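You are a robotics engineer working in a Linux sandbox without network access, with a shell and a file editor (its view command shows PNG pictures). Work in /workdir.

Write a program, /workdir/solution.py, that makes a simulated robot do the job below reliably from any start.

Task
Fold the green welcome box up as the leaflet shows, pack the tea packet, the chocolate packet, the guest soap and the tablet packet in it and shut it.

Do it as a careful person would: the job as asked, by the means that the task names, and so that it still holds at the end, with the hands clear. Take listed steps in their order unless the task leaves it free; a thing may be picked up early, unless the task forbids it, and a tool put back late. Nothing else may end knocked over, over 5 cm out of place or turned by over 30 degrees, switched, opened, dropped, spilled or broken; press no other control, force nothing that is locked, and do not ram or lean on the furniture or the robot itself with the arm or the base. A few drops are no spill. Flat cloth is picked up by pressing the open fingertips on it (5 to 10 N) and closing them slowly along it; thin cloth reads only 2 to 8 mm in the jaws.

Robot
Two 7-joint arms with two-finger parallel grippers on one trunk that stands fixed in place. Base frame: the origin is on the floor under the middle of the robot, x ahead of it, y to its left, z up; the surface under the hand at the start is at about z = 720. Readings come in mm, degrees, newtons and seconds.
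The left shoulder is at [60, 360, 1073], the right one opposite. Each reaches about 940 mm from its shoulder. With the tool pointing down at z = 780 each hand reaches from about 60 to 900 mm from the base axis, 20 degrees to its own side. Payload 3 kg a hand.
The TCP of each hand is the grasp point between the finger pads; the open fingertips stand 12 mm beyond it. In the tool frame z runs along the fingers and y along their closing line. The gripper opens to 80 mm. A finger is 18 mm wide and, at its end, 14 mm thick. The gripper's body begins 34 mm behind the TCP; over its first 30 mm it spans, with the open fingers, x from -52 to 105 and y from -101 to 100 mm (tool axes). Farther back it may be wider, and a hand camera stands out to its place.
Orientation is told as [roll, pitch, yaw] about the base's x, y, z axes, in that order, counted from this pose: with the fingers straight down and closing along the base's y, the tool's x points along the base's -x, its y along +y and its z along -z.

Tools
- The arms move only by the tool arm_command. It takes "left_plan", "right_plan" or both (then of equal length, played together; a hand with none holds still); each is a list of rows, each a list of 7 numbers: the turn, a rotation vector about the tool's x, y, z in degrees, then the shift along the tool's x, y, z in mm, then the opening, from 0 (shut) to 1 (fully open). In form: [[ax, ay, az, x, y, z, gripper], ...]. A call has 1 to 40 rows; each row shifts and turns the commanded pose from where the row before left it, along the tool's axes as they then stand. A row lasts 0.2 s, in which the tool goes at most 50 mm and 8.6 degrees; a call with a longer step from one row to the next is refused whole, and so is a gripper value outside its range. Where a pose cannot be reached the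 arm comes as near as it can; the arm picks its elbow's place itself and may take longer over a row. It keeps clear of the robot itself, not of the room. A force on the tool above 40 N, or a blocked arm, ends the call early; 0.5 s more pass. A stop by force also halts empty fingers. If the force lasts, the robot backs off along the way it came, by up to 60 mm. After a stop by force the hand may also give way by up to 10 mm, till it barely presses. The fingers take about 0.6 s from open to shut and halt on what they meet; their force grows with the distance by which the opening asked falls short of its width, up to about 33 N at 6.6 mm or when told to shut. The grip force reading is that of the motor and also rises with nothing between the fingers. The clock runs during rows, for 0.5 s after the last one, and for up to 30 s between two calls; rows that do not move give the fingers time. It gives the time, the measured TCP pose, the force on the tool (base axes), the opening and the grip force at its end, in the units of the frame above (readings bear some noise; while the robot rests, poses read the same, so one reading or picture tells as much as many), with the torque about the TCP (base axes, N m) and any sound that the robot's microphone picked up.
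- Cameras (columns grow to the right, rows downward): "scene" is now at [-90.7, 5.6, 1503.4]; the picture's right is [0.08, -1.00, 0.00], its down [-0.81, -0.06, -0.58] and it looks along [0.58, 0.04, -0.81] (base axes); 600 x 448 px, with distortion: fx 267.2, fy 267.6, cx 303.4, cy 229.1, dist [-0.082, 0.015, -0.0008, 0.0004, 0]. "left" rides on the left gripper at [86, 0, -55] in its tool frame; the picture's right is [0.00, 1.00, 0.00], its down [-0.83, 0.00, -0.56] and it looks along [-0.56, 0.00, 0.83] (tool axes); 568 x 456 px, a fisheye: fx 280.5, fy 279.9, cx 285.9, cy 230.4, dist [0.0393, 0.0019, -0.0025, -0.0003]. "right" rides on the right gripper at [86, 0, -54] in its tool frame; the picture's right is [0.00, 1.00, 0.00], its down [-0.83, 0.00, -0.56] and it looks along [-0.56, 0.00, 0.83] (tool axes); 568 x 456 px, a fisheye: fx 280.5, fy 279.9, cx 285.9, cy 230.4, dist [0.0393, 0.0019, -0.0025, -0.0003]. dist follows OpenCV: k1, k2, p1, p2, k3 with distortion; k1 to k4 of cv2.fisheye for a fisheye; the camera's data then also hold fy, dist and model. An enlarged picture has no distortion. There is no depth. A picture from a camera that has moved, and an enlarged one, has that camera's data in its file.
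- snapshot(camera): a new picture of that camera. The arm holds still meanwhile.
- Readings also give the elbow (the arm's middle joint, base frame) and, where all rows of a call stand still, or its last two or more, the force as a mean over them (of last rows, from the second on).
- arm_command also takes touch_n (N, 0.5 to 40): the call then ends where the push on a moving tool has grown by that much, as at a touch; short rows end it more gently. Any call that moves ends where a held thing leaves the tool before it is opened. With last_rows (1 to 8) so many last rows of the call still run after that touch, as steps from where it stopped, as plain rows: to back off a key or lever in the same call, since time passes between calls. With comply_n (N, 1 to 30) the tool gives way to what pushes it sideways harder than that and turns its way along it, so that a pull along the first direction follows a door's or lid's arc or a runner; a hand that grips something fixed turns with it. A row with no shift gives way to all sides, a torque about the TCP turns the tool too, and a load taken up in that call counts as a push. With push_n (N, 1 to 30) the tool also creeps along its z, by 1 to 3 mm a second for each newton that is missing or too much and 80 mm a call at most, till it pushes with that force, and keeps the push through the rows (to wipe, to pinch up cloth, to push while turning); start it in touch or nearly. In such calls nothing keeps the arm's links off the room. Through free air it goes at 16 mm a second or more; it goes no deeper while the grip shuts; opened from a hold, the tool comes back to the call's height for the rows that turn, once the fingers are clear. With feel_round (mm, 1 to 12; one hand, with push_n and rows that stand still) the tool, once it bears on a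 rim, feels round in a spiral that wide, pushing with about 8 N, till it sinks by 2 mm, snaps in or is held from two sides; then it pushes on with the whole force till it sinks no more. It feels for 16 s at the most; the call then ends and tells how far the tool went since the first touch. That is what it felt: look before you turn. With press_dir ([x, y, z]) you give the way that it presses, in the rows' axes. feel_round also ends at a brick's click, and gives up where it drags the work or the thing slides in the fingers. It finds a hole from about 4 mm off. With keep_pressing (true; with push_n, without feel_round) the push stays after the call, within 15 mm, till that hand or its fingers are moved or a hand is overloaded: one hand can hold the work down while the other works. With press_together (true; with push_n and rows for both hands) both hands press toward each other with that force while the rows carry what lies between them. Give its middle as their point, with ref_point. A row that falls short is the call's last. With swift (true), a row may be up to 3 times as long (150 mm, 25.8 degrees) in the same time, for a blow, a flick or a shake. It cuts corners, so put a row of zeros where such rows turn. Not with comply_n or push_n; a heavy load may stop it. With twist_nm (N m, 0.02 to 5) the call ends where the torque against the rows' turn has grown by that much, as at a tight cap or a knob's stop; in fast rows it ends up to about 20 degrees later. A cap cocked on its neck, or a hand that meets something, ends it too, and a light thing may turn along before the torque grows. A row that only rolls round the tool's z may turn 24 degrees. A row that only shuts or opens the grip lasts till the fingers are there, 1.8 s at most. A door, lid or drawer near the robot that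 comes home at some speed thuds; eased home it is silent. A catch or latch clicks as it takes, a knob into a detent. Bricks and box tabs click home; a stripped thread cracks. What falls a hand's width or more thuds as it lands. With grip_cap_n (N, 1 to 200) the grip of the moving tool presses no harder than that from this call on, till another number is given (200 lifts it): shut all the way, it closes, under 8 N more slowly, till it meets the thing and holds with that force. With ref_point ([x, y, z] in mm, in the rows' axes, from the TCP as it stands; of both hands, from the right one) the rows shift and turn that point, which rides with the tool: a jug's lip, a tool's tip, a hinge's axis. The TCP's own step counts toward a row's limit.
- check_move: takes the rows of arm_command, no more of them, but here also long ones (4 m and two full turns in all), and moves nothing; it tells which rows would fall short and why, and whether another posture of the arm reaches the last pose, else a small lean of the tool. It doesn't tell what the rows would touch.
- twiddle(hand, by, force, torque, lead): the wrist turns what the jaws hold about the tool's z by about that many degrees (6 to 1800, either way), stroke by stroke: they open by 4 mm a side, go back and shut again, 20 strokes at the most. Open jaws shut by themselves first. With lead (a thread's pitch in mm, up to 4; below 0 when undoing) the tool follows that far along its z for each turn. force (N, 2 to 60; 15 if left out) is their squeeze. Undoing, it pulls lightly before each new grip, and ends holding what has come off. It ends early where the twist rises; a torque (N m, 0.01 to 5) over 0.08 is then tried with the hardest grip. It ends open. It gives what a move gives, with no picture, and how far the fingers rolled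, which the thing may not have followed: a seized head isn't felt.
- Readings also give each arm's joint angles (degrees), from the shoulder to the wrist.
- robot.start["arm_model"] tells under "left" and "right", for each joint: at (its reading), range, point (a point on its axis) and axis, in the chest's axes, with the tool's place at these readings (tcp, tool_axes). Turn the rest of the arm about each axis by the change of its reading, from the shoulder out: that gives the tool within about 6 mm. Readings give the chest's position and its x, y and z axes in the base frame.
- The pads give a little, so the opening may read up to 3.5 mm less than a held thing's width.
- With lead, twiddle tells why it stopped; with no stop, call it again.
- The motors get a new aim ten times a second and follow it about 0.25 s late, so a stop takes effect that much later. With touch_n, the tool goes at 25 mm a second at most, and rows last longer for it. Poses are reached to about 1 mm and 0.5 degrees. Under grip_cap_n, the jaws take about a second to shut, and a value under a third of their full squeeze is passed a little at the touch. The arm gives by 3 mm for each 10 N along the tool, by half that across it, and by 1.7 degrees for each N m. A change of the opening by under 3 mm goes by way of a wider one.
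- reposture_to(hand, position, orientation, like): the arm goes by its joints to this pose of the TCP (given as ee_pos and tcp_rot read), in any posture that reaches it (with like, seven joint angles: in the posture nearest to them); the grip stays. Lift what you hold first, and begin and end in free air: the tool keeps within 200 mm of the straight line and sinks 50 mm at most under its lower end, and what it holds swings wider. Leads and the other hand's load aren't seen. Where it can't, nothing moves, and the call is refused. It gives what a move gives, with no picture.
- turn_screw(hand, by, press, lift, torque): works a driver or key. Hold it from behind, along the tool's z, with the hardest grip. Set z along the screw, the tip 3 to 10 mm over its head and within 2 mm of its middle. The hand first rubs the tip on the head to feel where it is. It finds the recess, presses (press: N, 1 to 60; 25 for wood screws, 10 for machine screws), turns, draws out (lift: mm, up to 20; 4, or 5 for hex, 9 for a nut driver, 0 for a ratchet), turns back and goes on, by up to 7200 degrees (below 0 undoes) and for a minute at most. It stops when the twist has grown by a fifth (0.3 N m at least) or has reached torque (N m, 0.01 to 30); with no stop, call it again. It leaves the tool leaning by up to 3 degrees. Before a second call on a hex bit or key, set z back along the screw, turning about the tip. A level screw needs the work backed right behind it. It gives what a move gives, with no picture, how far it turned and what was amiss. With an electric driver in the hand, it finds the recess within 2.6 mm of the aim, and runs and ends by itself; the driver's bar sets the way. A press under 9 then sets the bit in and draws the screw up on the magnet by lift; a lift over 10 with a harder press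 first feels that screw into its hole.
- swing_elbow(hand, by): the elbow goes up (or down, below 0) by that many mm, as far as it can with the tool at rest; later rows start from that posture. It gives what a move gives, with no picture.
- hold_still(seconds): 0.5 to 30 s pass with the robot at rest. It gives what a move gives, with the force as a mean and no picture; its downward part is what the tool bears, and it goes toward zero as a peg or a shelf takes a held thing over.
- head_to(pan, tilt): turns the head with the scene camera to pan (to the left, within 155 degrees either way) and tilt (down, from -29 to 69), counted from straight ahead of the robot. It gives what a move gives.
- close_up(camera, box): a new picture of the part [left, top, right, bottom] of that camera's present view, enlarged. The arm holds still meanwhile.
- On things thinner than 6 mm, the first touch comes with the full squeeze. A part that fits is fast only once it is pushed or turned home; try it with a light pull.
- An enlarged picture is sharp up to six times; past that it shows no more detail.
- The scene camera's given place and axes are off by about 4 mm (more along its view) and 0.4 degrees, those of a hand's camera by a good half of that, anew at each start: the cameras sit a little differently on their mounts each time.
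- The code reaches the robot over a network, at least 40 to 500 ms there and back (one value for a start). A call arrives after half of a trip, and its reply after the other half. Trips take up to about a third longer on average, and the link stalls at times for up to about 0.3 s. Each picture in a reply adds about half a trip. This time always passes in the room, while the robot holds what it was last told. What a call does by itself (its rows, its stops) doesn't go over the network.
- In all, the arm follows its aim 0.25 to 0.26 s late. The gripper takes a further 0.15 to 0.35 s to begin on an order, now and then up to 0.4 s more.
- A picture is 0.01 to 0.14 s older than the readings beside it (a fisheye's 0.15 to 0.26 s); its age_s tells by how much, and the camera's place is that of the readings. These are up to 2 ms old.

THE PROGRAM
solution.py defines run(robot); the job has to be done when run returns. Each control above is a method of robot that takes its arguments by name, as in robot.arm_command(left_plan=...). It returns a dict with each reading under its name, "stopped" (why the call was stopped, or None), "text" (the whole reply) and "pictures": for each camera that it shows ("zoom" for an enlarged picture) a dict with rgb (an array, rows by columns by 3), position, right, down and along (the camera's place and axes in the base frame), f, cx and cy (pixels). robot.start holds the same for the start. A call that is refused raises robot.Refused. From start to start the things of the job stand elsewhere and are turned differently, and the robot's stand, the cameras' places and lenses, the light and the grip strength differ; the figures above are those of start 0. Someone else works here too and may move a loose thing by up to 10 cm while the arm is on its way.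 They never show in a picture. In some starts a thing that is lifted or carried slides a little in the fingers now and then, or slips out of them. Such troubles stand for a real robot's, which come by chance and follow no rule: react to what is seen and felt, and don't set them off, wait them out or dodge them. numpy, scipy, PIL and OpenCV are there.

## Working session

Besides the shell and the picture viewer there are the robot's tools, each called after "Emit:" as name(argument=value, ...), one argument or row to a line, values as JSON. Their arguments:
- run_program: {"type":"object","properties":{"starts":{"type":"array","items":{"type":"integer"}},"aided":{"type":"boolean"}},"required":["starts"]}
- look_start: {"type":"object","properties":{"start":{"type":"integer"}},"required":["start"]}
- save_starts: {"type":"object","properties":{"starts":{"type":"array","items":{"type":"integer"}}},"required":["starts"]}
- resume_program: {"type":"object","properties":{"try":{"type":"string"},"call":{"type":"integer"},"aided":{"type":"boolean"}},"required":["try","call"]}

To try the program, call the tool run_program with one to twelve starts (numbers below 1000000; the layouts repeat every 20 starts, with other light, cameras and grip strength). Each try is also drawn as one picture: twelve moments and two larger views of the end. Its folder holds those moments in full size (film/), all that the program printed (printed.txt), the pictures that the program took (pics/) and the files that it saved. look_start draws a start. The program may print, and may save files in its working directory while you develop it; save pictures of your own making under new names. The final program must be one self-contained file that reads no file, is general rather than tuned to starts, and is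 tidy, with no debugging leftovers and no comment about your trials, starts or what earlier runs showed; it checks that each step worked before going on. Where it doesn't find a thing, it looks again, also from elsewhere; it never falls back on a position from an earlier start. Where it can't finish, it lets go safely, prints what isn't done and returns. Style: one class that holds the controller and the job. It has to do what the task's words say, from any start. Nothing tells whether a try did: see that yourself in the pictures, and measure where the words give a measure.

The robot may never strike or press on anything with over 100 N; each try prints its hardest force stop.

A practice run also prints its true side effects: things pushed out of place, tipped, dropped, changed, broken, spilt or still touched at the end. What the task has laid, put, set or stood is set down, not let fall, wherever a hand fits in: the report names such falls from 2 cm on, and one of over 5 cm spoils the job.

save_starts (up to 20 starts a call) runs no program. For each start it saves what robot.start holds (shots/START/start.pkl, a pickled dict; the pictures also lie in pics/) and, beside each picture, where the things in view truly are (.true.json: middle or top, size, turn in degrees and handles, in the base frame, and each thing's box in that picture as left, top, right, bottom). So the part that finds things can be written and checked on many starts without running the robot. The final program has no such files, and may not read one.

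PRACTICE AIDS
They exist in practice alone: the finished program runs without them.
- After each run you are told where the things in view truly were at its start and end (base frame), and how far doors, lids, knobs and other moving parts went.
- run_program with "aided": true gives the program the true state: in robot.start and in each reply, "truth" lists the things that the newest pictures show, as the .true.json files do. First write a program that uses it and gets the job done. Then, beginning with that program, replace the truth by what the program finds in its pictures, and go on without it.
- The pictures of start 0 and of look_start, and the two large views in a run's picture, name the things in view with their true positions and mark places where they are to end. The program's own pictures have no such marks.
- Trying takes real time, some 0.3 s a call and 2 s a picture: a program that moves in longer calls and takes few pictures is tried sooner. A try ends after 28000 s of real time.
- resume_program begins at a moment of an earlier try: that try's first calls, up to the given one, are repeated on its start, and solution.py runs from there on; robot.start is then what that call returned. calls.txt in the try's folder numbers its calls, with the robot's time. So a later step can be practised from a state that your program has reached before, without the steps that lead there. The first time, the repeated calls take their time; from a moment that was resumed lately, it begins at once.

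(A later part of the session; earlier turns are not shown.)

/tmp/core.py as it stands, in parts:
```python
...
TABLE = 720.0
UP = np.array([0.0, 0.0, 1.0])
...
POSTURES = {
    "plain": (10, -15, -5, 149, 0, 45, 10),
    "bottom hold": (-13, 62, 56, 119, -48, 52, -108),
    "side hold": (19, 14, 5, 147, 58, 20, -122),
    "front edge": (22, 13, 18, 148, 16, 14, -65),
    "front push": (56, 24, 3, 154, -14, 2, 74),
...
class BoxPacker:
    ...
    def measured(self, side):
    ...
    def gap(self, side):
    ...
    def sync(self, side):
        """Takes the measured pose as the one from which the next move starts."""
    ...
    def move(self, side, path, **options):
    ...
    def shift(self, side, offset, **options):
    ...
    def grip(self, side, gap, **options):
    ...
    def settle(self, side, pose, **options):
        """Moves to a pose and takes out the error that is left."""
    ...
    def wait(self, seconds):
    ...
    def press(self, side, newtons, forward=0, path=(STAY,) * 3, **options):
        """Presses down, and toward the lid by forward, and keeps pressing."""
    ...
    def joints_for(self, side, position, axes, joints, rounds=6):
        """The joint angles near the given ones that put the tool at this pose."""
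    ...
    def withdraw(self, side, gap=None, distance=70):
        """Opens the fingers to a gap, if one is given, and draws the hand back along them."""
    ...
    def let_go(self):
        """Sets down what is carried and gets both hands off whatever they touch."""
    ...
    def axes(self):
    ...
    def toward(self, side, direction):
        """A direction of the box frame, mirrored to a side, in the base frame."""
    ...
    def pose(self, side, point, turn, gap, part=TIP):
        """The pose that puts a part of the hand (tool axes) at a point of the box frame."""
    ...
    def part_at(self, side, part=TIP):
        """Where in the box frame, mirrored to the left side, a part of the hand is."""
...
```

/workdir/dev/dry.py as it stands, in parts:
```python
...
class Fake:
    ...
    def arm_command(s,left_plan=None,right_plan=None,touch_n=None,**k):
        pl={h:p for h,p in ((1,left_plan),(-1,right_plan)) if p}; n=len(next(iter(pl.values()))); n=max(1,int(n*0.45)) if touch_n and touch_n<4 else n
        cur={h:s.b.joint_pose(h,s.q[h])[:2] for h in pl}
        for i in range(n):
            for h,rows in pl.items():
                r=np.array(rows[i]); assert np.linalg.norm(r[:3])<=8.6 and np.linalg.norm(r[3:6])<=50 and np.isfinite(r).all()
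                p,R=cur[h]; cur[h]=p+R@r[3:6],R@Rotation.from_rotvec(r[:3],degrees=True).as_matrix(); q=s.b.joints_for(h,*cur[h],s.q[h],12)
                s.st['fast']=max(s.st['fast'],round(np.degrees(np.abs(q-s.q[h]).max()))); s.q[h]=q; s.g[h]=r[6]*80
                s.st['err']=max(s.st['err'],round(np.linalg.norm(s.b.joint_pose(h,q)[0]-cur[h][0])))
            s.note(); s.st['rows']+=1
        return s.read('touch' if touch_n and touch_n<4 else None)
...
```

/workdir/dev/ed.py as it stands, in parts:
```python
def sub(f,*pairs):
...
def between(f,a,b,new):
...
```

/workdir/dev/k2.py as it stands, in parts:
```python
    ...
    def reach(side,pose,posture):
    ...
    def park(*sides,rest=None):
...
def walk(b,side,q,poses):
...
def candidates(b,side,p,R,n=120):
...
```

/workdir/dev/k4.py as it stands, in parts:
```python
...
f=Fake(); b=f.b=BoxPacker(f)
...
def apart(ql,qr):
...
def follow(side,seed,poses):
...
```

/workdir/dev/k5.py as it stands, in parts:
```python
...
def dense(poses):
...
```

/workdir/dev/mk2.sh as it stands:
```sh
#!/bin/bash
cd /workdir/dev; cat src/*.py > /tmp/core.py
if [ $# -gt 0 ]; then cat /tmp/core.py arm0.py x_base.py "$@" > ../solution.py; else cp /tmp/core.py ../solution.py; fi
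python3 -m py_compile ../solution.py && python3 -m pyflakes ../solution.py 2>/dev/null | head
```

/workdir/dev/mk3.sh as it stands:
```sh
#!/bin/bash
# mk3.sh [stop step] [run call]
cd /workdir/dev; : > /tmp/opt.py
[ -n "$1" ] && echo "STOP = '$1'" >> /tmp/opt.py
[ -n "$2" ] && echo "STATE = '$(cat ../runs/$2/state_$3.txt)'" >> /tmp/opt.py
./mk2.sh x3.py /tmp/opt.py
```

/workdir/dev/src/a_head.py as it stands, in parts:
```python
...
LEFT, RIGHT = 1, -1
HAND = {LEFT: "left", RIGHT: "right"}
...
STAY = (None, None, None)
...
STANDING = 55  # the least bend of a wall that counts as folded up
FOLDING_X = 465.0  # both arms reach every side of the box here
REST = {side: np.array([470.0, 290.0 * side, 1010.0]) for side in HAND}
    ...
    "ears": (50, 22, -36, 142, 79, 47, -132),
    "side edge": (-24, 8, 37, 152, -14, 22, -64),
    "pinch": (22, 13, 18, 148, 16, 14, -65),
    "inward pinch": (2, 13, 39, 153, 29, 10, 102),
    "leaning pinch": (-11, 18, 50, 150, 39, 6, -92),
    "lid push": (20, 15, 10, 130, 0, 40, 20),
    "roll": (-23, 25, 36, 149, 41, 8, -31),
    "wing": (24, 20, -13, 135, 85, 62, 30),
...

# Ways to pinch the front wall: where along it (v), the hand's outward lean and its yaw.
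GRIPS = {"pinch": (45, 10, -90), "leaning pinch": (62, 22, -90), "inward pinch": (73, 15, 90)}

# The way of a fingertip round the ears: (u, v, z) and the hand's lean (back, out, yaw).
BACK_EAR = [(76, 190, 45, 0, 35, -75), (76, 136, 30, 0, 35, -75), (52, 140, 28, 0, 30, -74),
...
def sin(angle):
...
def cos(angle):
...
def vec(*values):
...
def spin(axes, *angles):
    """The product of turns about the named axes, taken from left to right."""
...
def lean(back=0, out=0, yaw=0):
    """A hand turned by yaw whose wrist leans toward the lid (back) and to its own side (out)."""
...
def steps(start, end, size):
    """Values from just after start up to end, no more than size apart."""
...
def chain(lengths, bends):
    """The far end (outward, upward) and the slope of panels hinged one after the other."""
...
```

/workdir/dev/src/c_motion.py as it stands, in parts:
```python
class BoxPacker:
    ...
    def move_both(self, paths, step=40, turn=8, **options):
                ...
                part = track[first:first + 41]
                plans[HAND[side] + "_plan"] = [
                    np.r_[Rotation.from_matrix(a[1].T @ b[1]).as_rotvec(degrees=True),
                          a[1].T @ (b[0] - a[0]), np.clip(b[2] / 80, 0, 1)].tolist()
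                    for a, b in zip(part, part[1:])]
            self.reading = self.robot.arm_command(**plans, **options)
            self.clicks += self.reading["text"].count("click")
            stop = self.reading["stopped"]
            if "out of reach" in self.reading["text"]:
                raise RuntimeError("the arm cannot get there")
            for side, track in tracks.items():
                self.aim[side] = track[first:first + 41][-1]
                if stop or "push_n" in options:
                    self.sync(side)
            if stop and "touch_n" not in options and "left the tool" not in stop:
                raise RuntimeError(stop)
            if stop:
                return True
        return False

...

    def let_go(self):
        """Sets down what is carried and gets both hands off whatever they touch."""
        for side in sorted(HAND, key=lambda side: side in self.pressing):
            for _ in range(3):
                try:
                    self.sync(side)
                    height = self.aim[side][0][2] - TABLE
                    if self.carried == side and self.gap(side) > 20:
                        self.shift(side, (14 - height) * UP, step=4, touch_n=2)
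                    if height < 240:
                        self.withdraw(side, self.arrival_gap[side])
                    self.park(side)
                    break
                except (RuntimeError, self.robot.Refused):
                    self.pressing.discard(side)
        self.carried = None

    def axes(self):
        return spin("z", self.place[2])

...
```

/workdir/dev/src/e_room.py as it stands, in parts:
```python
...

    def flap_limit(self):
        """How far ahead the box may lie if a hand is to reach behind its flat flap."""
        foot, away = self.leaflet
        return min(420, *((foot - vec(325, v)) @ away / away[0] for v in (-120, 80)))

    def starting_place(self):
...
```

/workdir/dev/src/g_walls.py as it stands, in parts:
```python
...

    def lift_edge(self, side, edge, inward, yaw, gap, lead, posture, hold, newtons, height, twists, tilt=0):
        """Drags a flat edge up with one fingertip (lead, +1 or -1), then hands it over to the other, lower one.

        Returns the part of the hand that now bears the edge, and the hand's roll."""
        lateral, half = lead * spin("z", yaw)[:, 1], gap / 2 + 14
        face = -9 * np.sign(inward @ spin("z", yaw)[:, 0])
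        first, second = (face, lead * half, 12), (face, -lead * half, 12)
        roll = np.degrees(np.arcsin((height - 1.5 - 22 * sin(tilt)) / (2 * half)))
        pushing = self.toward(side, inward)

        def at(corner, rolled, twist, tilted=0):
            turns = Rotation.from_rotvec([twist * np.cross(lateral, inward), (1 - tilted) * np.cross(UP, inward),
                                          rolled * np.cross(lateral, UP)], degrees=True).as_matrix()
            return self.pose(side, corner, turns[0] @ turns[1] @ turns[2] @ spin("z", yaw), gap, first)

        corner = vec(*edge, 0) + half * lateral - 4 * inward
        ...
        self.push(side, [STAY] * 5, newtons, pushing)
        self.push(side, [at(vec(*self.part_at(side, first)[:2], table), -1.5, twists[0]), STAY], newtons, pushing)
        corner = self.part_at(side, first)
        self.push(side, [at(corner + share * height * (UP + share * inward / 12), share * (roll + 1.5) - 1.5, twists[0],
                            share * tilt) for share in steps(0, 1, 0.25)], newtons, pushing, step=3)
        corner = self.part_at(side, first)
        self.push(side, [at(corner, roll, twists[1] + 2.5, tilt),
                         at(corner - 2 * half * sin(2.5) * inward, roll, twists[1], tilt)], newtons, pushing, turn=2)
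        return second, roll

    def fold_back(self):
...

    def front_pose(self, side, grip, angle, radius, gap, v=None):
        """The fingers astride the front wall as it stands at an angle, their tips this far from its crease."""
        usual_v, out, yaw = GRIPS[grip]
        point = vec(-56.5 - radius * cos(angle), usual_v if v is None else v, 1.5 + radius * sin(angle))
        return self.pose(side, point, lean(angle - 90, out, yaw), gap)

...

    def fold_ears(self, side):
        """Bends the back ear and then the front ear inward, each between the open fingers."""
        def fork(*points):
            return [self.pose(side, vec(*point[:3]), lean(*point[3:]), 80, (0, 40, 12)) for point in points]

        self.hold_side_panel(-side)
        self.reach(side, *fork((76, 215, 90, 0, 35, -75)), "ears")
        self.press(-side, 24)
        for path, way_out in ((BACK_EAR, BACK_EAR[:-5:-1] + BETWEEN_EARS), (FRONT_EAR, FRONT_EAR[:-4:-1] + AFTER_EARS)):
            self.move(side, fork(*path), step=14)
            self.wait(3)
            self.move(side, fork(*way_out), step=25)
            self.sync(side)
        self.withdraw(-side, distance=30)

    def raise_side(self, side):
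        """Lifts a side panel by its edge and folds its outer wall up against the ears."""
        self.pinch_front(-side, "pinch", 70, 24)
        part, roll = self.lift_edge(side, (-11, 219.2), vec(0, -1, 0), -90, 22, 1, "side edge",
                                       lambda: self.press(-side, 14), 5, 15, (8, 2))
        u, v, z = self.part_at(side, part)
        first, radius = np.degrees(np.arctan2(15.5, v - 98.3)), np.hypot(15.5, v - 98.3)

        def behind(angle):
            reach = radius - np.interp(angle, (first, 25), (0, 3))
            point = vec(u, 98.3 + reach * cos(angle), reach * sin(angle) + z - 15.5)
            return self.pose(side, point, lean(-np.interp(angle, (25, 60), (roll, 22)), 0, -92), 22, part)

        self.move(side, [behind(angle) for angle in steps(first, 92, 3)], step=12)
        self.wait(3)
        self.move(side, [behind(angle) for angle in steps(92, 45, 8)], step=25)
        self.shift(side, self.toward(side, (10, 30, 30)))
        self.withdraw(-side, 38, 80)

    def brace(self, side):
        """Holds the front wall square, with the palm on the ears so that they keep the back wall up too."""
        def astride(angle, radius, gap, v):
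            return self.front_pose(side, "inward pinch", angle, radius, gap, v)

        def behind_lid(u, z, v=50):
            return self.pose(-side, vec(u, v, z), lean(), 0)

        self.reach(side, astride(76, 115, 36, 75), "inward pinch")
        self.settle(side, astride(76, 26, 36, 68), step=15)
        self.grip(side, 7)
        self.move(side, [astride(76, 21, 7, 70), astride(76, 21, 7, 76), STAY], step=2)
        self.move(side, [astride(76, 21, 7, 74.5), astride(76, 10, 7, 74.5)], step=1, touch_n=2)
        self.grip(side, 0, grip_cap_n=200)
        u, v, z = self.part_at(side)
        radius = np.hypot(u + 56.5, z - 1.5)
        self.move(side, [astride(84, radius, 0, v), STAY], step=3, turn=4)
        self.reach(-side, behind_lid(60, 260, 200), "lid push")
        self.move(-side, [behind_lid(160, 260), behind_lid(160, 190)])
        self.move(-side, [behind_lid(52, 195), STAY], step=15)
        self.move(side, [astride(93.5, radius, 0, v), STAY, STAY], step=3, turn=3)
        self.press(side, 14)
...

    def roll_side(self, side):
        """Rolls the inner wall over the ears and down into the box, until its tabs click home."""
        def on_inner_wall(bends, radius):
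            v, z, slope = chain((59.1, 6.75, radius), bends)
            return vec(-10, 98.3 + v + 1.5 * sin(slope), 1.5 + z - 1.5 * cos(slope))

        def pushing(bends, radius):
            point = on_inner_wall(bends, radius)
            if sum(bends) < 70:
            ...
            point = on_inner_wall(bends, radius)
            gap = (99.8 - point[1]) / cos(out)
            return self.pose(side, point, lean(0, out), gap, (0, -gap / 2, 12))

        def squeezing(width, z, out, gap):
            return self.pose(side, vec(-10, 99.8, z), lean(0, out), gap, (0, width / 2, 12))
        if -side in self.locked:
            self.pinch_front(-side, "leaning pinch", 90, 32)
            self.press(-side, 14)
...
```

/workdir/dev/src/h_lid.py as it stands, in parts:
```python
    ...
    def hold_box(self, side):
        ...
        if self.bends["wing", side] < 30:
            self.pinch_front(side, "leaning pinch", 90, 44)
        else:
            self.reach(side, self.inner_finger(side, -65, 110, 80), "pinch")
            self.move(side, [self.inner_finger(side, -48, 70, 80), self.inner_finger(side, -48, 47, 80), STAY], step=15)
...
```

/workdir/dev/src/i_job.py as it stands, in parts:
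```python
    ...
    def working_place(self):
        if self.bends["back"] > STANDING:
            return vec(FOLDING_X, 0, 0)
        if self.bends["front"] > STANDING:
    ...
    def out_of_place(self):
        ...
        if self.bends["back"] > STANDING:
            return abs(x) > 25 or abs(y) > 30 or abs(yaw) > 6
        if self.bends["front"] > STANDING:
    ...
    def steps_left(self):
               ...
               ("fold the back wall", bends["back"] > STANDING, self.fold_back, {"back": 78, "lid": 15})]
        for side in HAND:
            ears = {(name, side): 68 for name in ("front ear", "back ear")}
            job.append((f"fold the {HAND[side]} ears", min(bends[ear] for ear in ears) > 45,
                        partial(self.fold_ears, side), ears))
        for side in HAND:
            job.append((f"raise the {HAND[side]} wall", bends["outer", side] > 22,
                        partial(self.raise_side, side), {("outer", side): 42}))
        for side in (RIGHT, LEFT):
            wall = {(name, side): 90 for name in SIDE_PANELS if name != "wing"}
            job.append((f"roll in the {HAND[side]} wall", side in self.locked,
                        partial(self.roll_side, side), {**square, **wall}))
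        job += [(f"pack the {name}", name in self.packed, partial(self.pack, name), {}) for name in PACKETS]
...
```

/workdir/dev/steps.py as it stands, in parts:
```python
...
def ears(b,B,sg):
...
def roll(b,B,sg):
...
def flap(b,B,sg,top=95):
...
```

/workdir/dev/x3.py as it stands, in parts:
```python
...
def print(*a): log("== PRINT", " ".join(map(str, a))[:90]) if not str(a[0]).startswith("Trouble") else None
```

```bash
cd /workdir/dev; cat ed.py; cp -r src /workdir/dev/src_091; python3 - <<'EOF'
import sys; sys.path.insert(0,'.')
from ed import *
between('src/g_walls.py','    def front_pose(','    def fold_ears(','''    def front_pose(self, side, radius, gap, angle=90):
        """The leaning hand astride the front wall, with the fingertips this far from its crease."""
        point = vec(-56.5 - radius * cos(angle), 62, 1.5 + radius * sin(angle))
        return self.pose(side, point, lean(angle - 90, 30, -90), gap)

    def pinch_front(self, side):
        """Takes the box by its front wall, which comes upright, and sets it square at its working place."""
        radius = 47 if self.packed else 36
        self.place[:2] -= 45 * cos(self.bends["front"]) * self.axes()[:2, 0]
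        self.reach(side, self.front_pose(side, 100, 38), "pinch")
        self.move(side, [self.front_pose(side, radius + 8, 38), STAY], step=15)
        self.sync(side)
        self.move(side, [self.front_pose(side, radius, 38), STAY], step=15)
        self.grip(side, 0, grip_cap_n=200)
        if not 1 < self.gap(side) < 5:
            raise RuntimeError("the front wall is not between the fingers")
        self.place = self.working_place()
        self.settle(side, self.front_pose(side, radius, 0), step=12, turn=4)

    def slide_box(self):
        side = RIGHT if self.locked else LEFT
        self.pinch_front(side)
        self.withdraw(side, 38, 80)

''')
between('src/g_walls.py','    def raise_side(','    def roll_side(','''    def raise_side(self, side):
        """Lifts a side panel by its edge and folds its outer wall up against the ears."""
        rests = np.array([self.bends[name, side] for name in ("outer", "top", "inner")])
        flat = chain((59.1, 6.75, 59.5), rests)[1] < 14
        rests *= not flat

        def behind(angle, clearance=0):
            strain = np.clip((angle - rests[0]) / 14, 0, 1)
            v, z, slope = chain((59.1, 6.75, 59.5), np.r_[angle, rests[1:] + strain * (7.2 + 0.4 * rests[1:])])
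            tilt = np.interp(angle + rests[1], (8, 14, 25), (15, 21, 28))
            along = vec(0, cos(max(slope, 90 - tilt)), sin(max(slope, 90 - tilt)))
            beyond = min(np.interp(angle - rests[0], (8, 22, 35, 60), (20, 12, 12, 20)), z - 3)
            edge = vec(-38, 98.3 + v + clearance + np.interp(angle, (35, 60), (error, 0)), z)
            hand = spin("zxyz", np.interp(angle, (8, 20), (-1.5, 1.5)), -tilt, -np.interp(angle, (14, 45), (20, 15)), -90)
            return self.pose(side, edge - beyond * along, hand, 28, (-9 - beyond / 15, -28, 12))

        def swing(first, last, size):
            return [behind(angle) for angle in steps(first, last, size)]

        self.pinch_front(-side)
        first, error = rests[0], 0
        if flat:
            self.lift_edge(side, (-13, 219.2), vec(0, -1, 0), -90, 28, 1, "side edge",
                           lambda: self.press(-side, 14), 3.2, 26, (8, 1.5), 15)
            first, error = 8, (self.measured(side)[0] - behind(8)[0]) @ self.toward(side, (0, 1, -0.27))
        else:
            self.reach(side, behind(first, 25), "side edge")
            self.settle(side, behind(first, 8))
            self.press(-side, 14)
        self.move(side, swing(first, first + 10, 1) + swing(first + 10, first + 30, 2) + swing(first + 30, 92, 4), step=15)
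        self.wait(3)
        self.move(side, swing(92, 40, 8), step=25)
        self.shift(side, self.toward(side, (0, 30, 30)))
        self.withdraw(-side, 38, 80)

    def brace(self, side):
        """Holds the front wall square, with the palm on the ears so that they keep the back wall up too."""
        def behind_lid(u, z, v=50):
            return self.pose(-side, vec(u, v, z), lean(), 0)

        self.pinch_front(side)
        self.move(side, [self.front_pose(side, 36, 0, 82), STAY], step=3, turn=4)
        self.grip(side, 7)
        self.move(side, [self.front_pose(side, 18, 7, 82)], step=1, touch_n=2)
        self.grip(side, 0, grip_cap_n=200)
        u, _, z = self.part_at(side)
        radius = np.hypot(u + 56.5, z - 1.5)
        self.reach(-side, behind_lid(60, 260, 200), "lid push")
        self.move(-side, [behind_lid(160, 260), behind_lid(160, 190)])
        self.move(-side, [behind_lid(52, 195), STAY], step=15)
        self.move(side, [self.front_pose(side, radius, 0, 93.5), STAY, STAY], step=3, turn=3)
        self.press(side, 14)
        self.move(-side, [behind_lid(100, 195)], step=8)
        self.move(-side, [behind_lid(110, 260), behind_lid(0, 260, 200)])

''')
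sub('src/g_walls.py','''            self.pinch_front(-side, "leaning pinch", 90, 32)''','''            self.pinch_front(-side)''',
'''lower one.

        Returns the part of the hand that now bears the edge, and the hand's roll."""''','''lower one."""''',
'''        first, second = (face, lead * half, 12), (face, -lead * half, 12)
''','''        first = face, lead * half, 12
''','''        return second, roll
''','','height, twists, tilt=0):','height, twists, tilt):')
sub('src/h_lid.py','self.pinch_front(side, "leaning pinch", 90, 44)','self.pinch_front(side)','110, 80), "pinch")','110, 80), "upright pinch")')
between('src/a_head.py','# Ways to pinch','# The way of a fingertip round','')
sub('src/a_head.py','''    "side edge": (-24, 8, 37, 152, -14, 22, -64),
    "pinch": (22, 13, 18, 148, 16, 14, -65),
    "inward pinch": (2, 13, 39, 153, 29, 10, 102),
    "leaning pinch": (-11, 18, 50, 150, 39, 6, -92),
''','''    "side edge": (4, 23, 9, 149, -22, 11, -64),
    "pinch": (48, 14, -12, 142, 80, 27, -126),
    "upright pinch": (22, 13, 18, 148, 16, 14, -65),
''','"roll": (-23, 25, 36, 149, 41, 8, -31)','"roll": (-34, 18, 45, 149, 24, 17, -14)','FOLDING_X = 465.0','FOLDING_X = 505.0')
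sub('src/e_room.py','''    def flap_limit(self):
        """How far ahead the box may lie if a hand is to reach behind its flat flap."""
        foot, away = self.leaflet
        return min(420, *((foot - vec(325, v)) @ away / away[0] for v in (-120, 80)))
''','''    def limit(self, behind):
        """How far ahead the box may lie if a hand is to reach this far behind its middle."""
        foot, away = self.leaflet
        return min((foot - vec(behind, v)) @ away / away[0] for v in (-120, 80))

    def flap_limit(self):
        return min(420, self.limit(325))
''')
sub('src/i_job.py','return vec(FOLDING_X, 0, 0)','return vec(min(FOLDING_X, self.limit(205)), 0, 0)',
'return abs(x) > 25 or abs(y) > 30 or abs(yaw) > 6','return not -30 < x < 15 or abs(y) > 30 or abs(yaw) > 6',
'''        for side in HAND:
            job.append((f"raise the {HAND[side]} wall", bends["outer", side] > 22,
                        partial(self.raise_side, side), {("outer", side): 42}))
        for side in (RIGHT, LEFT):
''','''        for side in (RIGHT, LEFT):
            job.append((f"raise the {HAND[side]} wall", bends["outer", side] > 30,
                        partial(self.raise_side, side), {("outer", side): 44, ("top", side): 5}))
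''')
sub('dry.py',"s.g[h]=r[6]*80","s.g[h]=max(3,r[6]*80)")
EOF
python3 dry.py; OMP_NUM_THREADS=1 python3 k2.py 500 "pinch,side edge,roll,upright pinch,tuck" 4; grep -h "out of reach" ../runs/09*/log.txt | sed 's/.*hand out of reach//' | cut -c1-200 | sort | uniq | head
```

```text
def sub(f,*pairs):
    f='/workdir/dev/src/'+f+'.py' if '.' not in f else f
    s=open(f).read()
    for a,b in zip(pairs[::2],pairs[1::2]):
        assert a in s,(f,a); s=s.replace(a,b)
    open(f,'w').write(s)
def between(f,a,b,new):
    f='/workdir/dev/src/'+f+'.py'; s=open(f).read(); i=s.index(a); j=s.index(b,i) if b else len(s)
    open(f,'w').write(s[:i]+new+s[j:])
    staging right [ 426.  -20. 1010.] [ -39.   43.   88.  117.  -25.   78. -117.]
lift the front edge -378 {'wr': 230, 'el': -433, 'm1': (14, 4), 'm-1': (26, 4), 'err': 0, 'fast': 9, 'rows': 109}
fold the front wall -299 {'wr': 261, 'el': -368, 'm1': (0, 1), 'm-1': (13, 4), 'err': 59, 'fast': 31, 'rows': 84}
fold the back wall -299 {'wr': 352, 'el': -368, 'm1': (19, 4), 'm-1': (13, 4), 'err': 0, 'fast': 12, 'rows': 146}
make room -113 {'wr': 431, 'el': -368, 'm1': (26, 4), 'm-1': (9, 1), 'err': 0, 'fast': 10, 'rows': 36}
fold the left ears -298 {'wr': 383, 'el': -370, 'm1': (17, 4), 'm-1': (23, 4), 'err': 0, 'fast': 15, 'rows': 108}
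fold the right ears -255 {'wr': 383, 'el': -449, 'm1': (23, 4), 'm-1': (17, 4), 'err': 0, 'fast': 15, 'rows': 108}
raise the left wall -163 {'wr': 214, 'el': -368, 'm1': (11, 4), 'm-1': (0, 1), 'err': 2, 'fast': 37, 'rows': 111}
raise the right wall -345 {'wr': 214, 'el': -397, 'm1': (0, 1), 'm-1': (11, 4), 'err': 2, 'fast': 37, 'rows': 111}
roll in the right wall -257 {'wr': 219, 'el': -409, 'm1': (8, 6), 'm-1': (20, 4), 'err': 0, 'fast': 28, 'rows': 171}
roll in the left wall -363 {'wr': 234, 'el': -491, 'm1': (20, 4), 'm-1': (15, 4), 'err': 0, 'fast': 39, 'rows': 110}
pack the tea packet -368 {'wr': 349, 'el': -368, 'm1': (18, 4), 'm-1': (26, 4), 'err': 0, 'fast': 6, 'rows': 49}
pack the chocolate packet -368 {'wr': 353, 'el': -368, 'm1': (18, 4), 'm-1': (26, 4), 'err': 0, 'fast': 6, 'rows': 46}
pack the guest soap -258 {'wr': 354, 'el': -401, 'm1': (26, 4), 'm-1': (18, 4), 'err': 0, 'fast': 6, 'rows': 49}
pack the tablet packet -259 {'wr': 357, 'el': -401, 'm1': (26, 4), 'm-1': (18, 4), 'err': 0, 'fast': 6, 'rows': 46}
fold the flap -362 {'wr': 405, 'el': -491, 'm1': (16, 4), 'm-1': (15, 4), 'err': 0, 'fast': 39, 'rows': 70}
fold the left wing -362 {'wr': 380, 'el': -491, 'm1': (22, 5), 'm-1': (15, 4), 'err': 0, 'fast': 39, 'rows': 69}
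fold the right wing -328 {'wr': 277, 'el': -374, 'm1': (4, 4), 'm-1': (22, 5), 'err': 0, 'fast': 11, 'rows': 88}
lower the lid -285 {'wr': 541, 'el': -392, 'm1': (17, 4), 'm-1': (17, 4), 'err': 0, 'fast': 9, 'rows': 54}
shut the lid -354 {'wr': 300, 'el': -426, 'm1': (9, 4), 'm-1': (26, 4), 'err': 0, 'fast': 28, 'rows': 87}
## raise the left wall | pinch right
 now -1.00 [68,18,-21,155,9,-12,-52]        sv 0.151/0.072 margin  13(j6)/  0(j1) elbow y 178..285 z1302 j6 12
      0.52 [16,18,17,142,-98,6,36]          sv 0.119/0.066 margin  31(j4)/  8(j4) elbow y 282..405 z1303 j6 5
      0.42 [-11,23,43,143,-100,15,32]       sv 0.179/0.051 margin  30(j4)/  8(j4) elbow y 307..380 z1287 j6 14
      0.39 [37,17,-5,141,-98,1,39]          sv 0.078/0.083 margin  32(j6)/  8(j4) elbow y 244..435 z1305 j6 0
     -0.16 [138,82,-76,146,112,58,-106]     sv 0.458/0.461 margin  13(j2)/ 15(j4) elbow y 71..102 z1062 j6 56
## raise the left wall | side edge left
 now  0.27 [-14,28,23,141,-40,19,-52]       sv 0.054/0.248 margin   9(j6)/ 28(j4) elbow y 201..382 z1272 j6 0
      0.59 [3,25,9,143,-20,15,-67]          sv 0.119/0.282 margin  16(j6)/ 28(j4) elbow y 222..343 z1297 j6 1
      0.58 [19,25,-2,144,1,14,-82]          sv 0.116/0.292 margin  17(j6)/ 28(j4) elbow y 198..363 z1301 j6 0
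      0.47 [30,25,-10,143,15,14,-92]        sv 0.094/0.287 margin  16(j6)/ 28(j4) elbow y 182..385 z1300 j6 0
      0.46 [-28,32,36,139,-54,24,-43]       sv 0.117/0.055 margin  27(j4)/ 28(j4) elbow y 245..424 z1294 j6 6
## roll in the right wall | roll right
 now  1.20 [-20,19,31,147,37,17,-26]        sv 0.240/0.248 margin  27(j4)/ 26(j4) elbow y 227..379 z1308 j6 10
      1.29 [-33,22,42,148,23,14,-16]        sv 0.257/0.241 margin  26(j4)/ 25(j4) elbow y 240..410 z1309 j6 8
      1.21 [26,17,-12,144,60,27,-41]        sv 0.243/0.276 margin  30(j4)/ 25(j4) elbow y 180..385 z1300 j6 18
      1.19 [-19,18,30,147,38,17,-27]        sv 0.238/0.248 margin  27(j4)/ 26(j4) elbow y 226..377 z1308 j6 10
      1.13 [-1,17,14,145,49,21,-34]         sv 0.226/0.251 margin  29(j4)/ 26(j4) elbow y 210..347 z1306 j6 12
## shut the lid | tuck left
 now  0.51 [67,5,-21,142,40,11,24]          sv 0.105/0.149 margin  32(j4)/ 14(j4) elbow y 169..438 z1301 j6 3
      0.65 [3,6,42,144,22,8,38]             sv 0.130/0.137 margin  17(j6)/ 18(j4) elbow y 243..311 z1294 j6 1
      0.59 [20,5,26,143,28,9,33]            sv 0.119/0.149 margin  16(j6)/ 17(j4) elbow y 248..349 z1290 j6 0
      0.46 [63,5,-17,142,39,11,25]          sv 0.092/0.152 margin  32(j4)/ 15(j4) elbow y 175..431 z1300 j6 1
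      0.32 [128,43,-85,137,85,45,-1]        sv 0.343/0.401 margin  36(j1)/ 21(j4) elbow y 72..185 z1224 j6 37
, approached as far as the arm can: row 1 (row 1: joint 1, 2 at its end (1 is at the shoulder); short by 7.0 mm and 0.0 degrees) bawa:78 frwa:76 li:6 B(362,1,-1,t0)
, approached as far as the arm can: row 1 (row 1: joint 1, 2 at its end (1 is at the shoulder); short by 8.0 mm and 0.0 degrees) bawa:78 frwa:76 li:6 B(362,1,-1,t0)
, approached as far as the arm can: row 1 (row 1: the arm would meet the other arm; short by 13.0 mm and 0.0 degrees)  B(455,-2,2,t0)
, approached as far as the arm can: row 1 (row 1: the arm would meet the other arm; short by 14.0 mm and 0.0 degrees)  B(455,-2,2,t0)
, approached as far as the arm can: row 1 (row 1: the arm would meet the other arm; short by 16.0 mm and 0.0 degrees)  B(455,-2,2,t0)
, approached as far as the arm can: row 2 (row 2: joint 1, 2 at its end (1 is at the shoulder); short by 14.0 mm and 0.0 degrees) bawa:78 frwa:76 li:6 B(362,1,-1,t0)
, approached as far as the arm can: row 2 (row 2: joint 1, 2 at its end (1 is at the shoulder); short by 16.0 mm and 0.0 degrees) bawa:78 frwa:76 li:6 B(362,1,-1,t0)
, approached as far as the arm can: row 2 (row 2: joint 1, 2 at its end (1 is at the shoulder); short by 7.0 mm and 0.0 degrees) bawa:78 frwa:76 li:6 B(362,1,-1,t0)
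, approached as far as the arm can: row 2 (row 2: joint 1, 2 at its end (1 is at the shoulder); short by 8.0 mm and 0.0 degrees) bawa:78 frwa:76 li:6 B(362,1,-1,t0)
, approached as far as the arm can: row 3 (row 3: joint 1, 2 at its end (1 is at the shoulder); short by 15.0 mm and 0.0 degrees) bawa:78 frwa:76 li:6 B(362,1,-1,t0)Traceback (most recent call last):
  File "<stdin>", line 3, in <module>
  File "/workdir/dev/ed.py", line 8, in between
    f='/workdir/dev/src/'+f+'.py'; s=open(f).read(); i=s.index(a); j=s.index(b,i) if b else len(s)
                                     ~~~~^^^
FileNotFoundError: [Errno 2] No such file or directory: '/workdir/dev/src/src/g_walls.py.py'
```

```bash
cd /workdir/dev; sed -i "s#f='/workdir/dev/src/'+f+'.py'; s=open#f='/workdir/dev/src/'+f+'.py' if '.' not in f else f; s=open#" ed.py; cat > /tmp/e.py <<'EOF'
import sys; sys.path.insert(0,'.')
from ed import *
between('g_walls','    def front_pose(','    def fold_ears(','''    def front_pose(self, side, radius, gap, angle=90):
        """The leaning hand astride the front wall, with the fingertips this far from its crease."""
        point = vec(-56.5 - radius * cos(angle), 62, 1.5 + radius * sin(angle))
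        return self.pose(side, point, lean(angle - 90, 30, -90), gap)

    def pinch_front(self, side):
        """Takes the box by its front wall, which comes upright, and sets it square at its working place."""
        radius = 47 if self.packed else 36
        self.place[:2] -= 45 * cos(self.bends["front"]) * self.axes()[:2, 0]
        self.reach(side, self.front_pose(side, 100, 38), "pinch")
        self.move(side, [self.front_pose(side, radius + 8, 38), STAY], step=15)
        self.sync(side)
        self.move(side, [self.front_pose(side, radius, 38), STAY], step=15)
        self.grip(side, 0, grip_cap_n=200)
        if not 1 < self.gap(side) < 5:
            raise RuntimeError("the front wall is not between the fingers")
        self.place = self.working_place()
        self.settle(side, self.front_pose(side, radius, 0), step=12, turn=4)

    def slide_box(self):
        side = RIGHT if self.locked else LEFT
        self.pinch_front(side)
        self.withdraw(side, 38, 80)

''')
between('g_walls','    def raise_side(','    def roll_side(','''    def raise_side(self, side):
        """Lifts a side panel by its edge and folds its outer wall up against the ears."""
        rests = np.array([self.bends[name, side] for name in ("outer", "top", "inner")])
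        flat = chain((59.1, 6.75, 59.5), rests)[1] < 14
        rests *= not flat

        def behind(angle, clearance=0):
            strain = np.clip((angle - rests[0]) / 14, 0, 1)
            v, z, slope = chain((59.1, 6.75, 59.5), np.r_[angle, rests[1:] + strain * (7.2 + 0.4 * rests[1:])])
            tilt = np.interp(angle + rests[1], (8, 14, 25), (15, 21, 28))
            along = vec(0, cos(max(slope, 90 - tilt)), sin(max(slope, 90 - tilt)))
            beyond = min(np.interp(angle - rests[0], (8, 22, 35, 60), (20, 12, 12, 20)), z - 3)
            edge = vec(-38, 98.3 + v + clearance + np.interp(angle, (35, 60), (error, 0)), z)
            hand = spin("zxyz", np.interp(angle, (8, 20), (-1.5, 1.5)), -tilt, -np.interp(angle, (14, 45), (20, 15)), -90)
            return self.pose(side, edge - beyond * along, hand, 28, (-9 - beyond / 15, -28, 12))

        def swing(first, last, size):
            return [behind(angle) for angle in steps(first, last, size)]

        self.pinch_front(-side)
        first, error = rests[0], 0
        if flat:
            self.lift_edge(side, (-13, 219.2), vec(0, -1, 0), -90, 28, 1, "side edge",
                           lambda: self.press(-side, 14), 3.2, 26, (8, 1.5), 15)
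            first, error = 8, (self.measured(side)[0] - behind(8)[0]) @ self.toward(side, (0, 1, -0.27))
        else:
            self.reach(side, behind(first, 25), "side edge")
            self.settle(side, behind(first, 8))
            self.press(-side, 14)
        self.move(side, swing(first, first + 10, 1) + swing(first + 10, first + 30, 2) + swing(first + 30, 92, 4), step=15)
        self.wait(3)
        self.move(side, swing(92, 40, 8), step=25)
        self.shift(side, self.toward(side, (0, 30, 30)))
        self.withdraw(-side, 38, 80)

    def brace(self, side):
        """Holds the front wall square, with the palm on the ears so that they keep the back wall up too."""
        def behind_lid(u, z, v=50):
            return self.pose(-side, vec(u, v, z), lean(), 0)

        self.pinch_front(side)
        self.move(side, [self.front_pose(side, 36, 0, 82), STAY], step=3, turn=4)
        self.grip(side, 7)
        self.move(side, [self.front_pose(side, 18, 7, 82)], step=1, touch_n=2)
        self.grip(side, 0, grip_cap_n=200)
        u, _, z = self.part_at(side)
        radius = np.hypot(u + 56.5, z - 1.5)
        self.reach(-side, behind_lid(60, 260, 200), "lid push")
        self.move(-side, [behind_lid(160, 260), behind_lid(160, 190)])
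        self.move(-side, [behind_lid(52, 195), STAY], step=15)
        self.move(side, [self.front_pose(side, radius, 0, 93.5), STAY, STAY], step=3, turn=3)
        self.press(side, 14)
        self.move(-side, [behind_lid(100, 195)], step=8)
        self.move(-side, [behind_lid(110, 260), behind_lid(0, 260, 200)])

''')
sub('g_walls','''            self.pinch_front(-side, "leaning pinch", 90, 32)''','''            self.pinch_front(-side)''',
'''lower one.

        Returns the part of the hand that now bears the edge, and the hand's roll."""''','''lower one."""''',
'''        first, second = (face, lead * half, 12), (face, -lead * half, 12)
''','''        first = face, lead * half, 12
''','''        return second, roll
''','','height, twists, tilt=0):','height, twists, tilt):')
sub('h_lid','self.pinch_front(side, "leaning pinch", 90, 44)','self.pinch_front(side)','110, 80), "pinch")','110, 80), "upright pinch")')
between('a_head','# Ways to pinch','# The way of a fingertip round','')
sub('a_head','''    "side edge": (-24, 8, 37, 152, -14, 22, -64),
    "pinch": (22, 13, 18, 148, 16, 14, -65),
    "inward pinch": (2, 13, 39, 153, 29, 10, 102),
    "leaning pinch": (-11, 18, 50, 150, 39, 6, -92),
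''','''    "side edge": (4, 23, 9, 149, -22, 11, -64),
    "pinch": (48, 14, -12, 142, 80, 27, -126),
    "upright pinch": (22, 13, 18, 148, 16, 14, -65),
''','"roll": (-23, 25, 36, 149, 41, 8, -31)','"roll": (-34, 18, 45, 149, 24, 17, -14)','FOLDING_X = 465.0','FOLDING_X = 505.0')
sub('e_room','''    def flap_limit(self):
        """How far ahead the box may lie if a hand is to reach behind its flat flap."""
        foot, away = self.leaflet
        return min(420, *((foot - vec(325, v)) @ away / away[0] for v in (-120, 80)))
''','''    def limit(self, behind):
        """How far ahead the box may lie if a hand is to reach this far behind its middle."""
        foot, away = self.leaflet
        return min((foot - vec(behind, v)) @ away / away[0] for v in (-120, 80))

    def flap_limit(self):
        return min(420, self.limit(325))
''')
sub('i_job','return vec(FOLDING_X, 0, 0)','return vec(min(FOLDING_X, self.limit(205)), 0, 0)',
'return abs(x) > 25 or abs(y) > 30 or abs(yaw) > 6','return not -30 < x < 15 or abs(y) > 30 or abs(yaw) > 6',
'''        for side in HAND:
            job.append((f"raise the {HAND[side]} wall", bends["outer", side] > 22,
                        partial(self.raise_side, side), {("outer", side): 42}))
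        for side in (RIGHT, LEFT):
''','''        for side in (RIGHT, LEFT):
            job.append((f"raise the {HAND[side]} wall", bends["outer", side] > 30,
                        partial(self.raise_side, side), {("outer", side): 44, ("top", side): 5}))
''')
sub('dry.py',"s.g[h]=r[6]*80","s.g[h]=max(3,r[6]*80)")
EOF
python3 /tmp/e.py && python3 dry.py | cut -c1-130 | tail -17 | grep -v pack && OMP_NUM_THREADS=1 python3 k2.py 500 "pinch,side edge,upright pinch" 4
```

```text
fold the back wall -299 {'wr': 352, 'el': -368, 'm1': (19, 4), 'm-1': (13, 4), 'err': 0, 'fast': 12, 'rows': 146}
make room -368 {'wr': 508, 'el': -368, 'm1': (12, 4), 'm-1': (26, 4), 'err': 0, 'fast': 17, 'rows': 39}
fold the left ears -297 {'wr': 383, 'el': -368, 'm1': (22, 4), 'm-1': (26, 4), 'err': 0, 'fast': 11, 'rows': 108}
fold the right ears -233 {'wr': 383, 'el': -409, 'm1': (26, 4), 'm-1': (22, 4), 'err': 0, 'fast': 11, 'rows': 108}
raise the right wall -475 {'wr': 375, 'el': -614, 'm1': (20, 4), 'm-1': (3, 6), 'err': 0, 'fast': 26, 'rows': 121}
roll in the right wall -276 {'wr': 260, 'el': -428, 'm1': (20, 4), 'm-1': (25, 4), 'err': 0, 'fast': 13, 'rows': 169}
raise the left wall -260 {'wr': 375, 'el': -421, 'm1': (3, 6), 'm-1': (21, 4), 'err': 0, 'fast': 26, 'rows': 121}
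roll in the left wall -260 {'wr': 262, 'el': -421, 'm1': (25, 4), 'm-1': (21, 4), 'err': 0, 'fast': 13, 'rows': 113}
fold the flap -268 {'wr': 433, 'el': -421, 'm1': (23, 4), 'm-1': (21, 4), 'err': 0, 'fast': 12, 'rows': 73}
fold the left wing -268 {'wr': 406, 'el': -421, 'm1': (26, 4), 'm-1': (21, 4), 'err': 0, 'fast': 12, 'rows': 72}
fold the right wing -323 {'wr': 277, 'el': -368, 'm1': (11, 4), 'm-1': (26, 4), 'err': 0, 'fast': 10, 'rows': 87}
lower the lid -281 {'wr': 541, 'el': -372, 'm1': (23, 4), 'm-1': (23, 4), 'err': 0, 'fast': 8, 'rows': 54}
shut the lid -339 {'wr': 300, 'el': -424, 'm1': (15, 4), 'm-1': (26, 4), 'err': 0, 'fast': 20, 'rows': 87}
## raise the right wall | pinch left
 now  1.27 [49,15,-11,142,83,26,-129]       sv 0.264/0.262 margin  30(j4)/ 19(j4) elbow y 214..412 z1318 j6 26
      1.26 [41,14,-3,142,82,24,-129]        sv 0.252/0.253 margin  30(j4)/ 19(j4) elbow y 228..397 z1319 j6 24
      1.24 [57,15,-19,142,84,28,-129]       sv 0.276/0.263 margin  30(j4)/ 19(j4) elbow y 199..428 z1316 j6 28
      1.01 [73,18,-35,142,87,32,-130]       sv 0.304/0.226 margin  30(j4)/ 18(j4) elbow y 169..458 z1308 j6 32
      0.94 [15,15,23,143,77,18,-127]        sv 0.188/0.217 margin  29(j4)/ 20(j4) elbow y 276..348 z1314 j6 14
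## raise the right wall | side edge right
 now -0.10 [2,25,10,142,-21,15,-66]         sv 0.121/0.284 margin   4(j6)/ 28(j4) elbow y 332..478 z1289 j6 3
      0.77 [78,44,-52,137,69,35,-128]       sv 0.253/0.332 margin  27(j4)/ 31(j4) elbow y 120..263 z1256 j6 24
      0.47 [49,29,-26,141,39,19,-110]       sv 0.103/0.222 margin   7(j7)/ 28(j4) elbow y 215..436 z1302 j6 0
      0.02 [-10,27,20,141,-35,18,-56]       sv 0.084/0.275 margin   0(j6)/ 28(j4) elbow y 306..408 z1285 j6 5
     -0.03 [19,25,-2,143,1,14,-82]          sv 0.253/0.295 margin   6(j6)/ 28(j4) elbow y 294..481 z1285 j6 2
## fold the right wing | upright pinch left
 now  0.67 [36,12,7,144,-3,24,-44]          sv 0.219/0.309 margin  10(j4)/ 23(j4) elbow y 234..381 z1321 j6 17
      0.67 [14,13,28,144,-15,25,-35]        sv 0.188/0.289 margin  10(j4)/ 23(j4) elbow y 268..335 z1316 j6 17
      0.67 [56,12,-11,144,5,24,-50]         sv 0.194/0.307 margin  10(j4)/ 23(j4) elbow y 206..417 z1321 j6 17
      0.67 [41,12,3,144,-1,24,-45]          sv 0.217/0.310 margin  10(j4)/ 23(j4) elbow y 228..389 z1321 j6 17
      0.40 [77,14,-31,144,17,25,-58]        sv 0.131/0.285 margin  10(j4)/ 23(j4) elbow y 174..465 z1314 j6 17
```

```bash
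cd /workdir/dev; cat > k6.py <<'EOF'
from k5 import *
import k5
b.place=vec(float(sys.argv[1]),0,0)
def path(tilts,rolls,top):
    def behind(angle):
        strain=min(angle/14,1); v,z,slope=chain((59.1,6.75,59.5),(angle,7.2*strain,7.2*strain))
        tilt=np.interp(angle,(0,8,14,25,50,90),tilts); along=vec(0,cos(max(slope,90-tilt)),sin(max(slope,90-tilt)))
        beyond=min(np.interp(angle,(8,22,35,60),(20,12,12,20)),z-1); roll=np.interp(angle,(0,8,14,45,90),rolls); s=np.sign(rolls[1])
        return b.pose(-1,vec(-38*s,98.3+v,z)-beyond*along,spin('zxyz',0,-tilt,-roll,-90),28,(-9,-28*s,12))
    P=[behind(a) for a in (0,4,8,14,25,35,50,70,top,70,40)]
    return [(P[0][0]+25*UP,P[0][1],0)]+P+[(P[-1][0]+vec(0,-30,30),P[-1][1],0),(vec(*(P[-1][0]+vec(0,-30,30))[:2],880),P[-1][1],0),(vec(500,-260,1010),P[-1][1],0)]
hold=follow(1,POSTURES['pinch'],[b.pose(1,vec(-56.5,62,r),lean(0,30,-90),0) for r in (110,36)])[-1]
def fam(side,poses):
    poses=dense(poses); p,R=poses[0]; above=vec(*p[:2],max(p[2],880)); aside=vec(np.clip(above[0],420,560),side*np.clip(side*above[1]+50,190,260),1010)
    back=[(x,R) for x in np.r_[np.linspace(p,above,5),np.linspace(above,aside,10)]]; out=[]
    for q in candidates(b,side,p,R,150):
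        _,w=walk(b,side,q,poses); _,u=walk(b,side,q,back); qs=[q]
        for pp in poses[1:]: qs.append(b.joints_for(side,*pp,qs[-1]))
        c=min(apart(hold,x).min() for x in qs[::2]); e=max(w[:,3].max(),u[:,3].max())
        out.append((min(w[:,0].min()/.2,w[:,1].min()/12,u[:,1].min()/8,c/50,1.2)-max(0,e-440)/50,'%s sv %.2f/%.2f m%.0f(j%d)/%.0f e%.0f-%.0f c%.0f'%(str(np.degrees(q).round().astype(int).tolist()).replace(' ',''),w[:,0].min(),u[:,0].min(),w[:,1].min(),w[w[:,1].argmin(),2],u[:,1].min(),w[:,3].min(),e,c)))
    for s,t in sorted(out,reverse=True)[:3]: print('   %.2f'%s,t)
for t,r,top in (((0,15,21,28,28,28),(0,20,20,15,15),92),((0,15,21,28,28,28),(0,12,12,8,12),92),((0,15,21,28,32,35),(0,12,12,5,8),88),((0,15,21,25,15,10),(0,12,12,12,18),92),((0,15,21,28,28,28),(0,-20,-20,-10,0),71)):
    print(t,r,top); fam(-1,path(t,r,top))
EOF
OMP_NUM_THREADS=1 python3 k6.py 500
```

```text
(0, 15, 21, 28, 28, 28) (0, 20, 20, 15, 15) 92
   0.81 [91,60,-64,137,85,51,-126] sv 0.34/0.44 m22(j4)/32 e63-172 c41
   0.66 [79,44,-52,138,73,35,-123] sv 0.14/0.34 m17(j4)/30 e113-441 c55
   0.49 [104,92,-75,137,103,81,-125] sv 0.47/0.54 m6(j2)/7 e34-44 c51
(0, 15, 21, 28, 28, 28) (0, 12, 12, 8, 12) 92
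   0.81 [91,60,-64,137,85,51,-126] sv 0.35/0.44 m26(j4)/32 e63-172 c41
   0.53 [79,44,-52,138,73,35,-123] sv 0.16/0.34 m21(j4)/30 e113-453 c55
   0.49 [104,92,-75,137,103,81,-125] sv 0.50/0.54 m6(j2)/7 e33-51 c51
(0, 15, 21, 28, 32, 35) (0, 12, 12, 5, 8) 88
   0.81 [91,60,-64,137,85,51,-126] sv 0.35/0.44 m27(j4)/32 e63-176 c41
   0.54 [79,44,-52,138,73,35,-123] sv 0.17/0.34 m23(j4)/30 e113-455 c55
   0.49 [104,92,-75,137,103,81,-125] sv 0.50/0.54 m6(j2)/7 e33-55 c51
(0, 15, 21, 25, 15, 10) (0, 12, 12, 12, 18) 92
   0.38 [104,92,-75,137,103,81,-125] sv 0.50/0.54 m6(j2)/7 e33-50 c19
   0.21 [50,29,-25,141,44,17,-106] sv 0.08/0.19 m21(j4)/27 e211-449 c53
   0.10 [91,60,-64,137,85,51,-126] sv 0.32/0.44 m24(j4)/32 e63-160 c5
(0, 15, 21, 28, 28, 28) (0, -20, -20, -10, 0) 71
   1.20 [49,30,-26,138,43,19,-106] sv 0.27/0.22 m36(j4)/30 e209-427 c91
   1.20 [30,27,-11,140,20,14,-89] sv 0.29/0.29 m34(j4)/30 e262-380 c116
   1.20 [17,26,-1,141,1,13,-75] sv 0.30/0.29 m33(j4)/30 e294-393 c121
```

```bash
cd /workdir/dev; cat > /tmp/e.py <<'EOF'
import sys; sys.path.insert(0,'.')
from ed import *
sub('g_walls','(8, 14, 25), (15, 21, 28))','(8, 14, 25, 80), (15, 21, 28, 33))',
'(8, 22, 35, 60), (20, 12, 12, 20))','(8, 22), (20, 12))','edge = vec(-38, 98.3','edge = vec(38, 98.3',
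'''hand = spin("zxyz", np.interp(angle, (8, 20), (-1.5, 1.5)), -tilt, -np.interp(angle, (14, 45), (20, 15)), -90)''',
'''hand = spin("zxyz", np.interp(angle, (8, 20), (1.5, -1.5)), -tilt, np.interp(angle, (14, 60), (20, 0)), -90)''',
'(-9 - beyond / 15, -28, 12)','(-9 - beyond / 15, 28, 12)','(-13, 219.2), vec(0, -1, 0), -90, 28, 1,','(13, 219.2), vec(0, -1, 0), -90, 28, -1,',
'swing(first + 30, 92, 4)','swing(first + 30, 81, 4)','swing(92, 40, 8)','swing(81, 33, 8)')
sub('a_head','"side edge": (4, 23, 9, 149, -22, 11, -64)','"side edge": (30, 27, -11, 140, 20, 14, -89)')
sub('i_job','{("outer", side): 44, ("top", side): 5}','{("outer", side): 40}')
sub('c_motion','''            if "out of reach" in self.reading["text"]:
                raise RuntimeError("the arm cannot get there")
            for side, track in tracks.items():
                self.aim[side] = track[first:first + 41][-1]
                if stop or "push_n" in options:
                    self.sync(side)
''','''            short = "out of reach" in self.reading["text"]
            for side, track in tracks.items():
                goal = self.aim[side] = track[first:first + 41][-1]
                if stop or short or "push_n" in options:
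                    self.sync(side)
                if short and not stop and np.linalg.norm(self.aim[side][0] - goal[0]) > 6:
                    raise RuntimeError("the arm cannot get there")
''')
between('c_motion','    def let_go(','    def axes(','''    def let_go(self):
        """Sets down what is carried and gets both hands off whatever they touch."""
        free = set()
        for side in sorted(HAND, key=lambda side: side in self.pressing) * 3:
            try:
                self.sync(side)
                height = self.aim[side][0][2] - TABLE
                if self.carried == side and self.gap(side) > 20:
                    self.shift(side, (14 - height) * UP, step=4, touch_n=2)
                if height < 240 and side not in free:
                    self.withdraw(side, self.arrival_gap[side])
                free.add(side)
                self.park(side)
            except (RuntimeError, self.robot.Refused):
                self.pressing.discard(side)
        self.carried = None

''')
sub('c_motion','''                if self.carried == side and self.gap(side) > 20:''','''                if self.carried == side and side not in free and self.gap(side) > 20:''')
EOF
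python3 /tmp/e.py && python3 dry.py | cut -c1-130 | grep "raise\|front" && OMP_NUM_THREADS=1 python3 k2.py 500 "side edge" 3; ./mk3.sh 'pack' 091_start25 233
```

```text
lift the front edge -378 {'wr': 230, 'el': -433, 'm1': (14, 4), 'm-1': (26, 4), 'err': 0, 'fast': 9, 'rows': 109}
fold the front wall -299 {'wr': 261, 'el': -368, 'm1': (0, 1), 'm-1': (13, 4), 'err': 59, 'fast': 31, 'rows': 84}
raise the right wall -332 {'wr': 407, 'el': -390, 'm1': (20, 4), 'm-1': (26, 4), 'err': 0, 'fast': 12, 'rows': 118}
raise the left wall -260 {'wr': 407, 'el': -421, 'm1': (26, 4), 'm-1': (21, 4), 'err': 0, 'fast': 12, 'rows': 118}
## raise the right wall | side edge right
 now  1.30 [34,28,-14,140,21,13,-82]        sv 0.283/0.283 margin  34(j4)/ 31(j4) elbow y 254..385 z1295 j6 12
      1.30 [23,27,-6,141,6,12,-70]          sv 0.272/0.289 margin  33(j4)/ 30(j4) elbow y 281..386 z1293 j6 10
      1.30 [37,28,-16,139,26,14,-85]        sv 0.277/0.278 margin  35(j4)/ 31(j4) elbow y 244..393 z1295 j6 12
      1.30 [52,32,-29,137,45,19,-98]        sv 0.268/0.160 margin  37(j4)/ 31(j4) elbow y 202..440 z1287 j6 17
```

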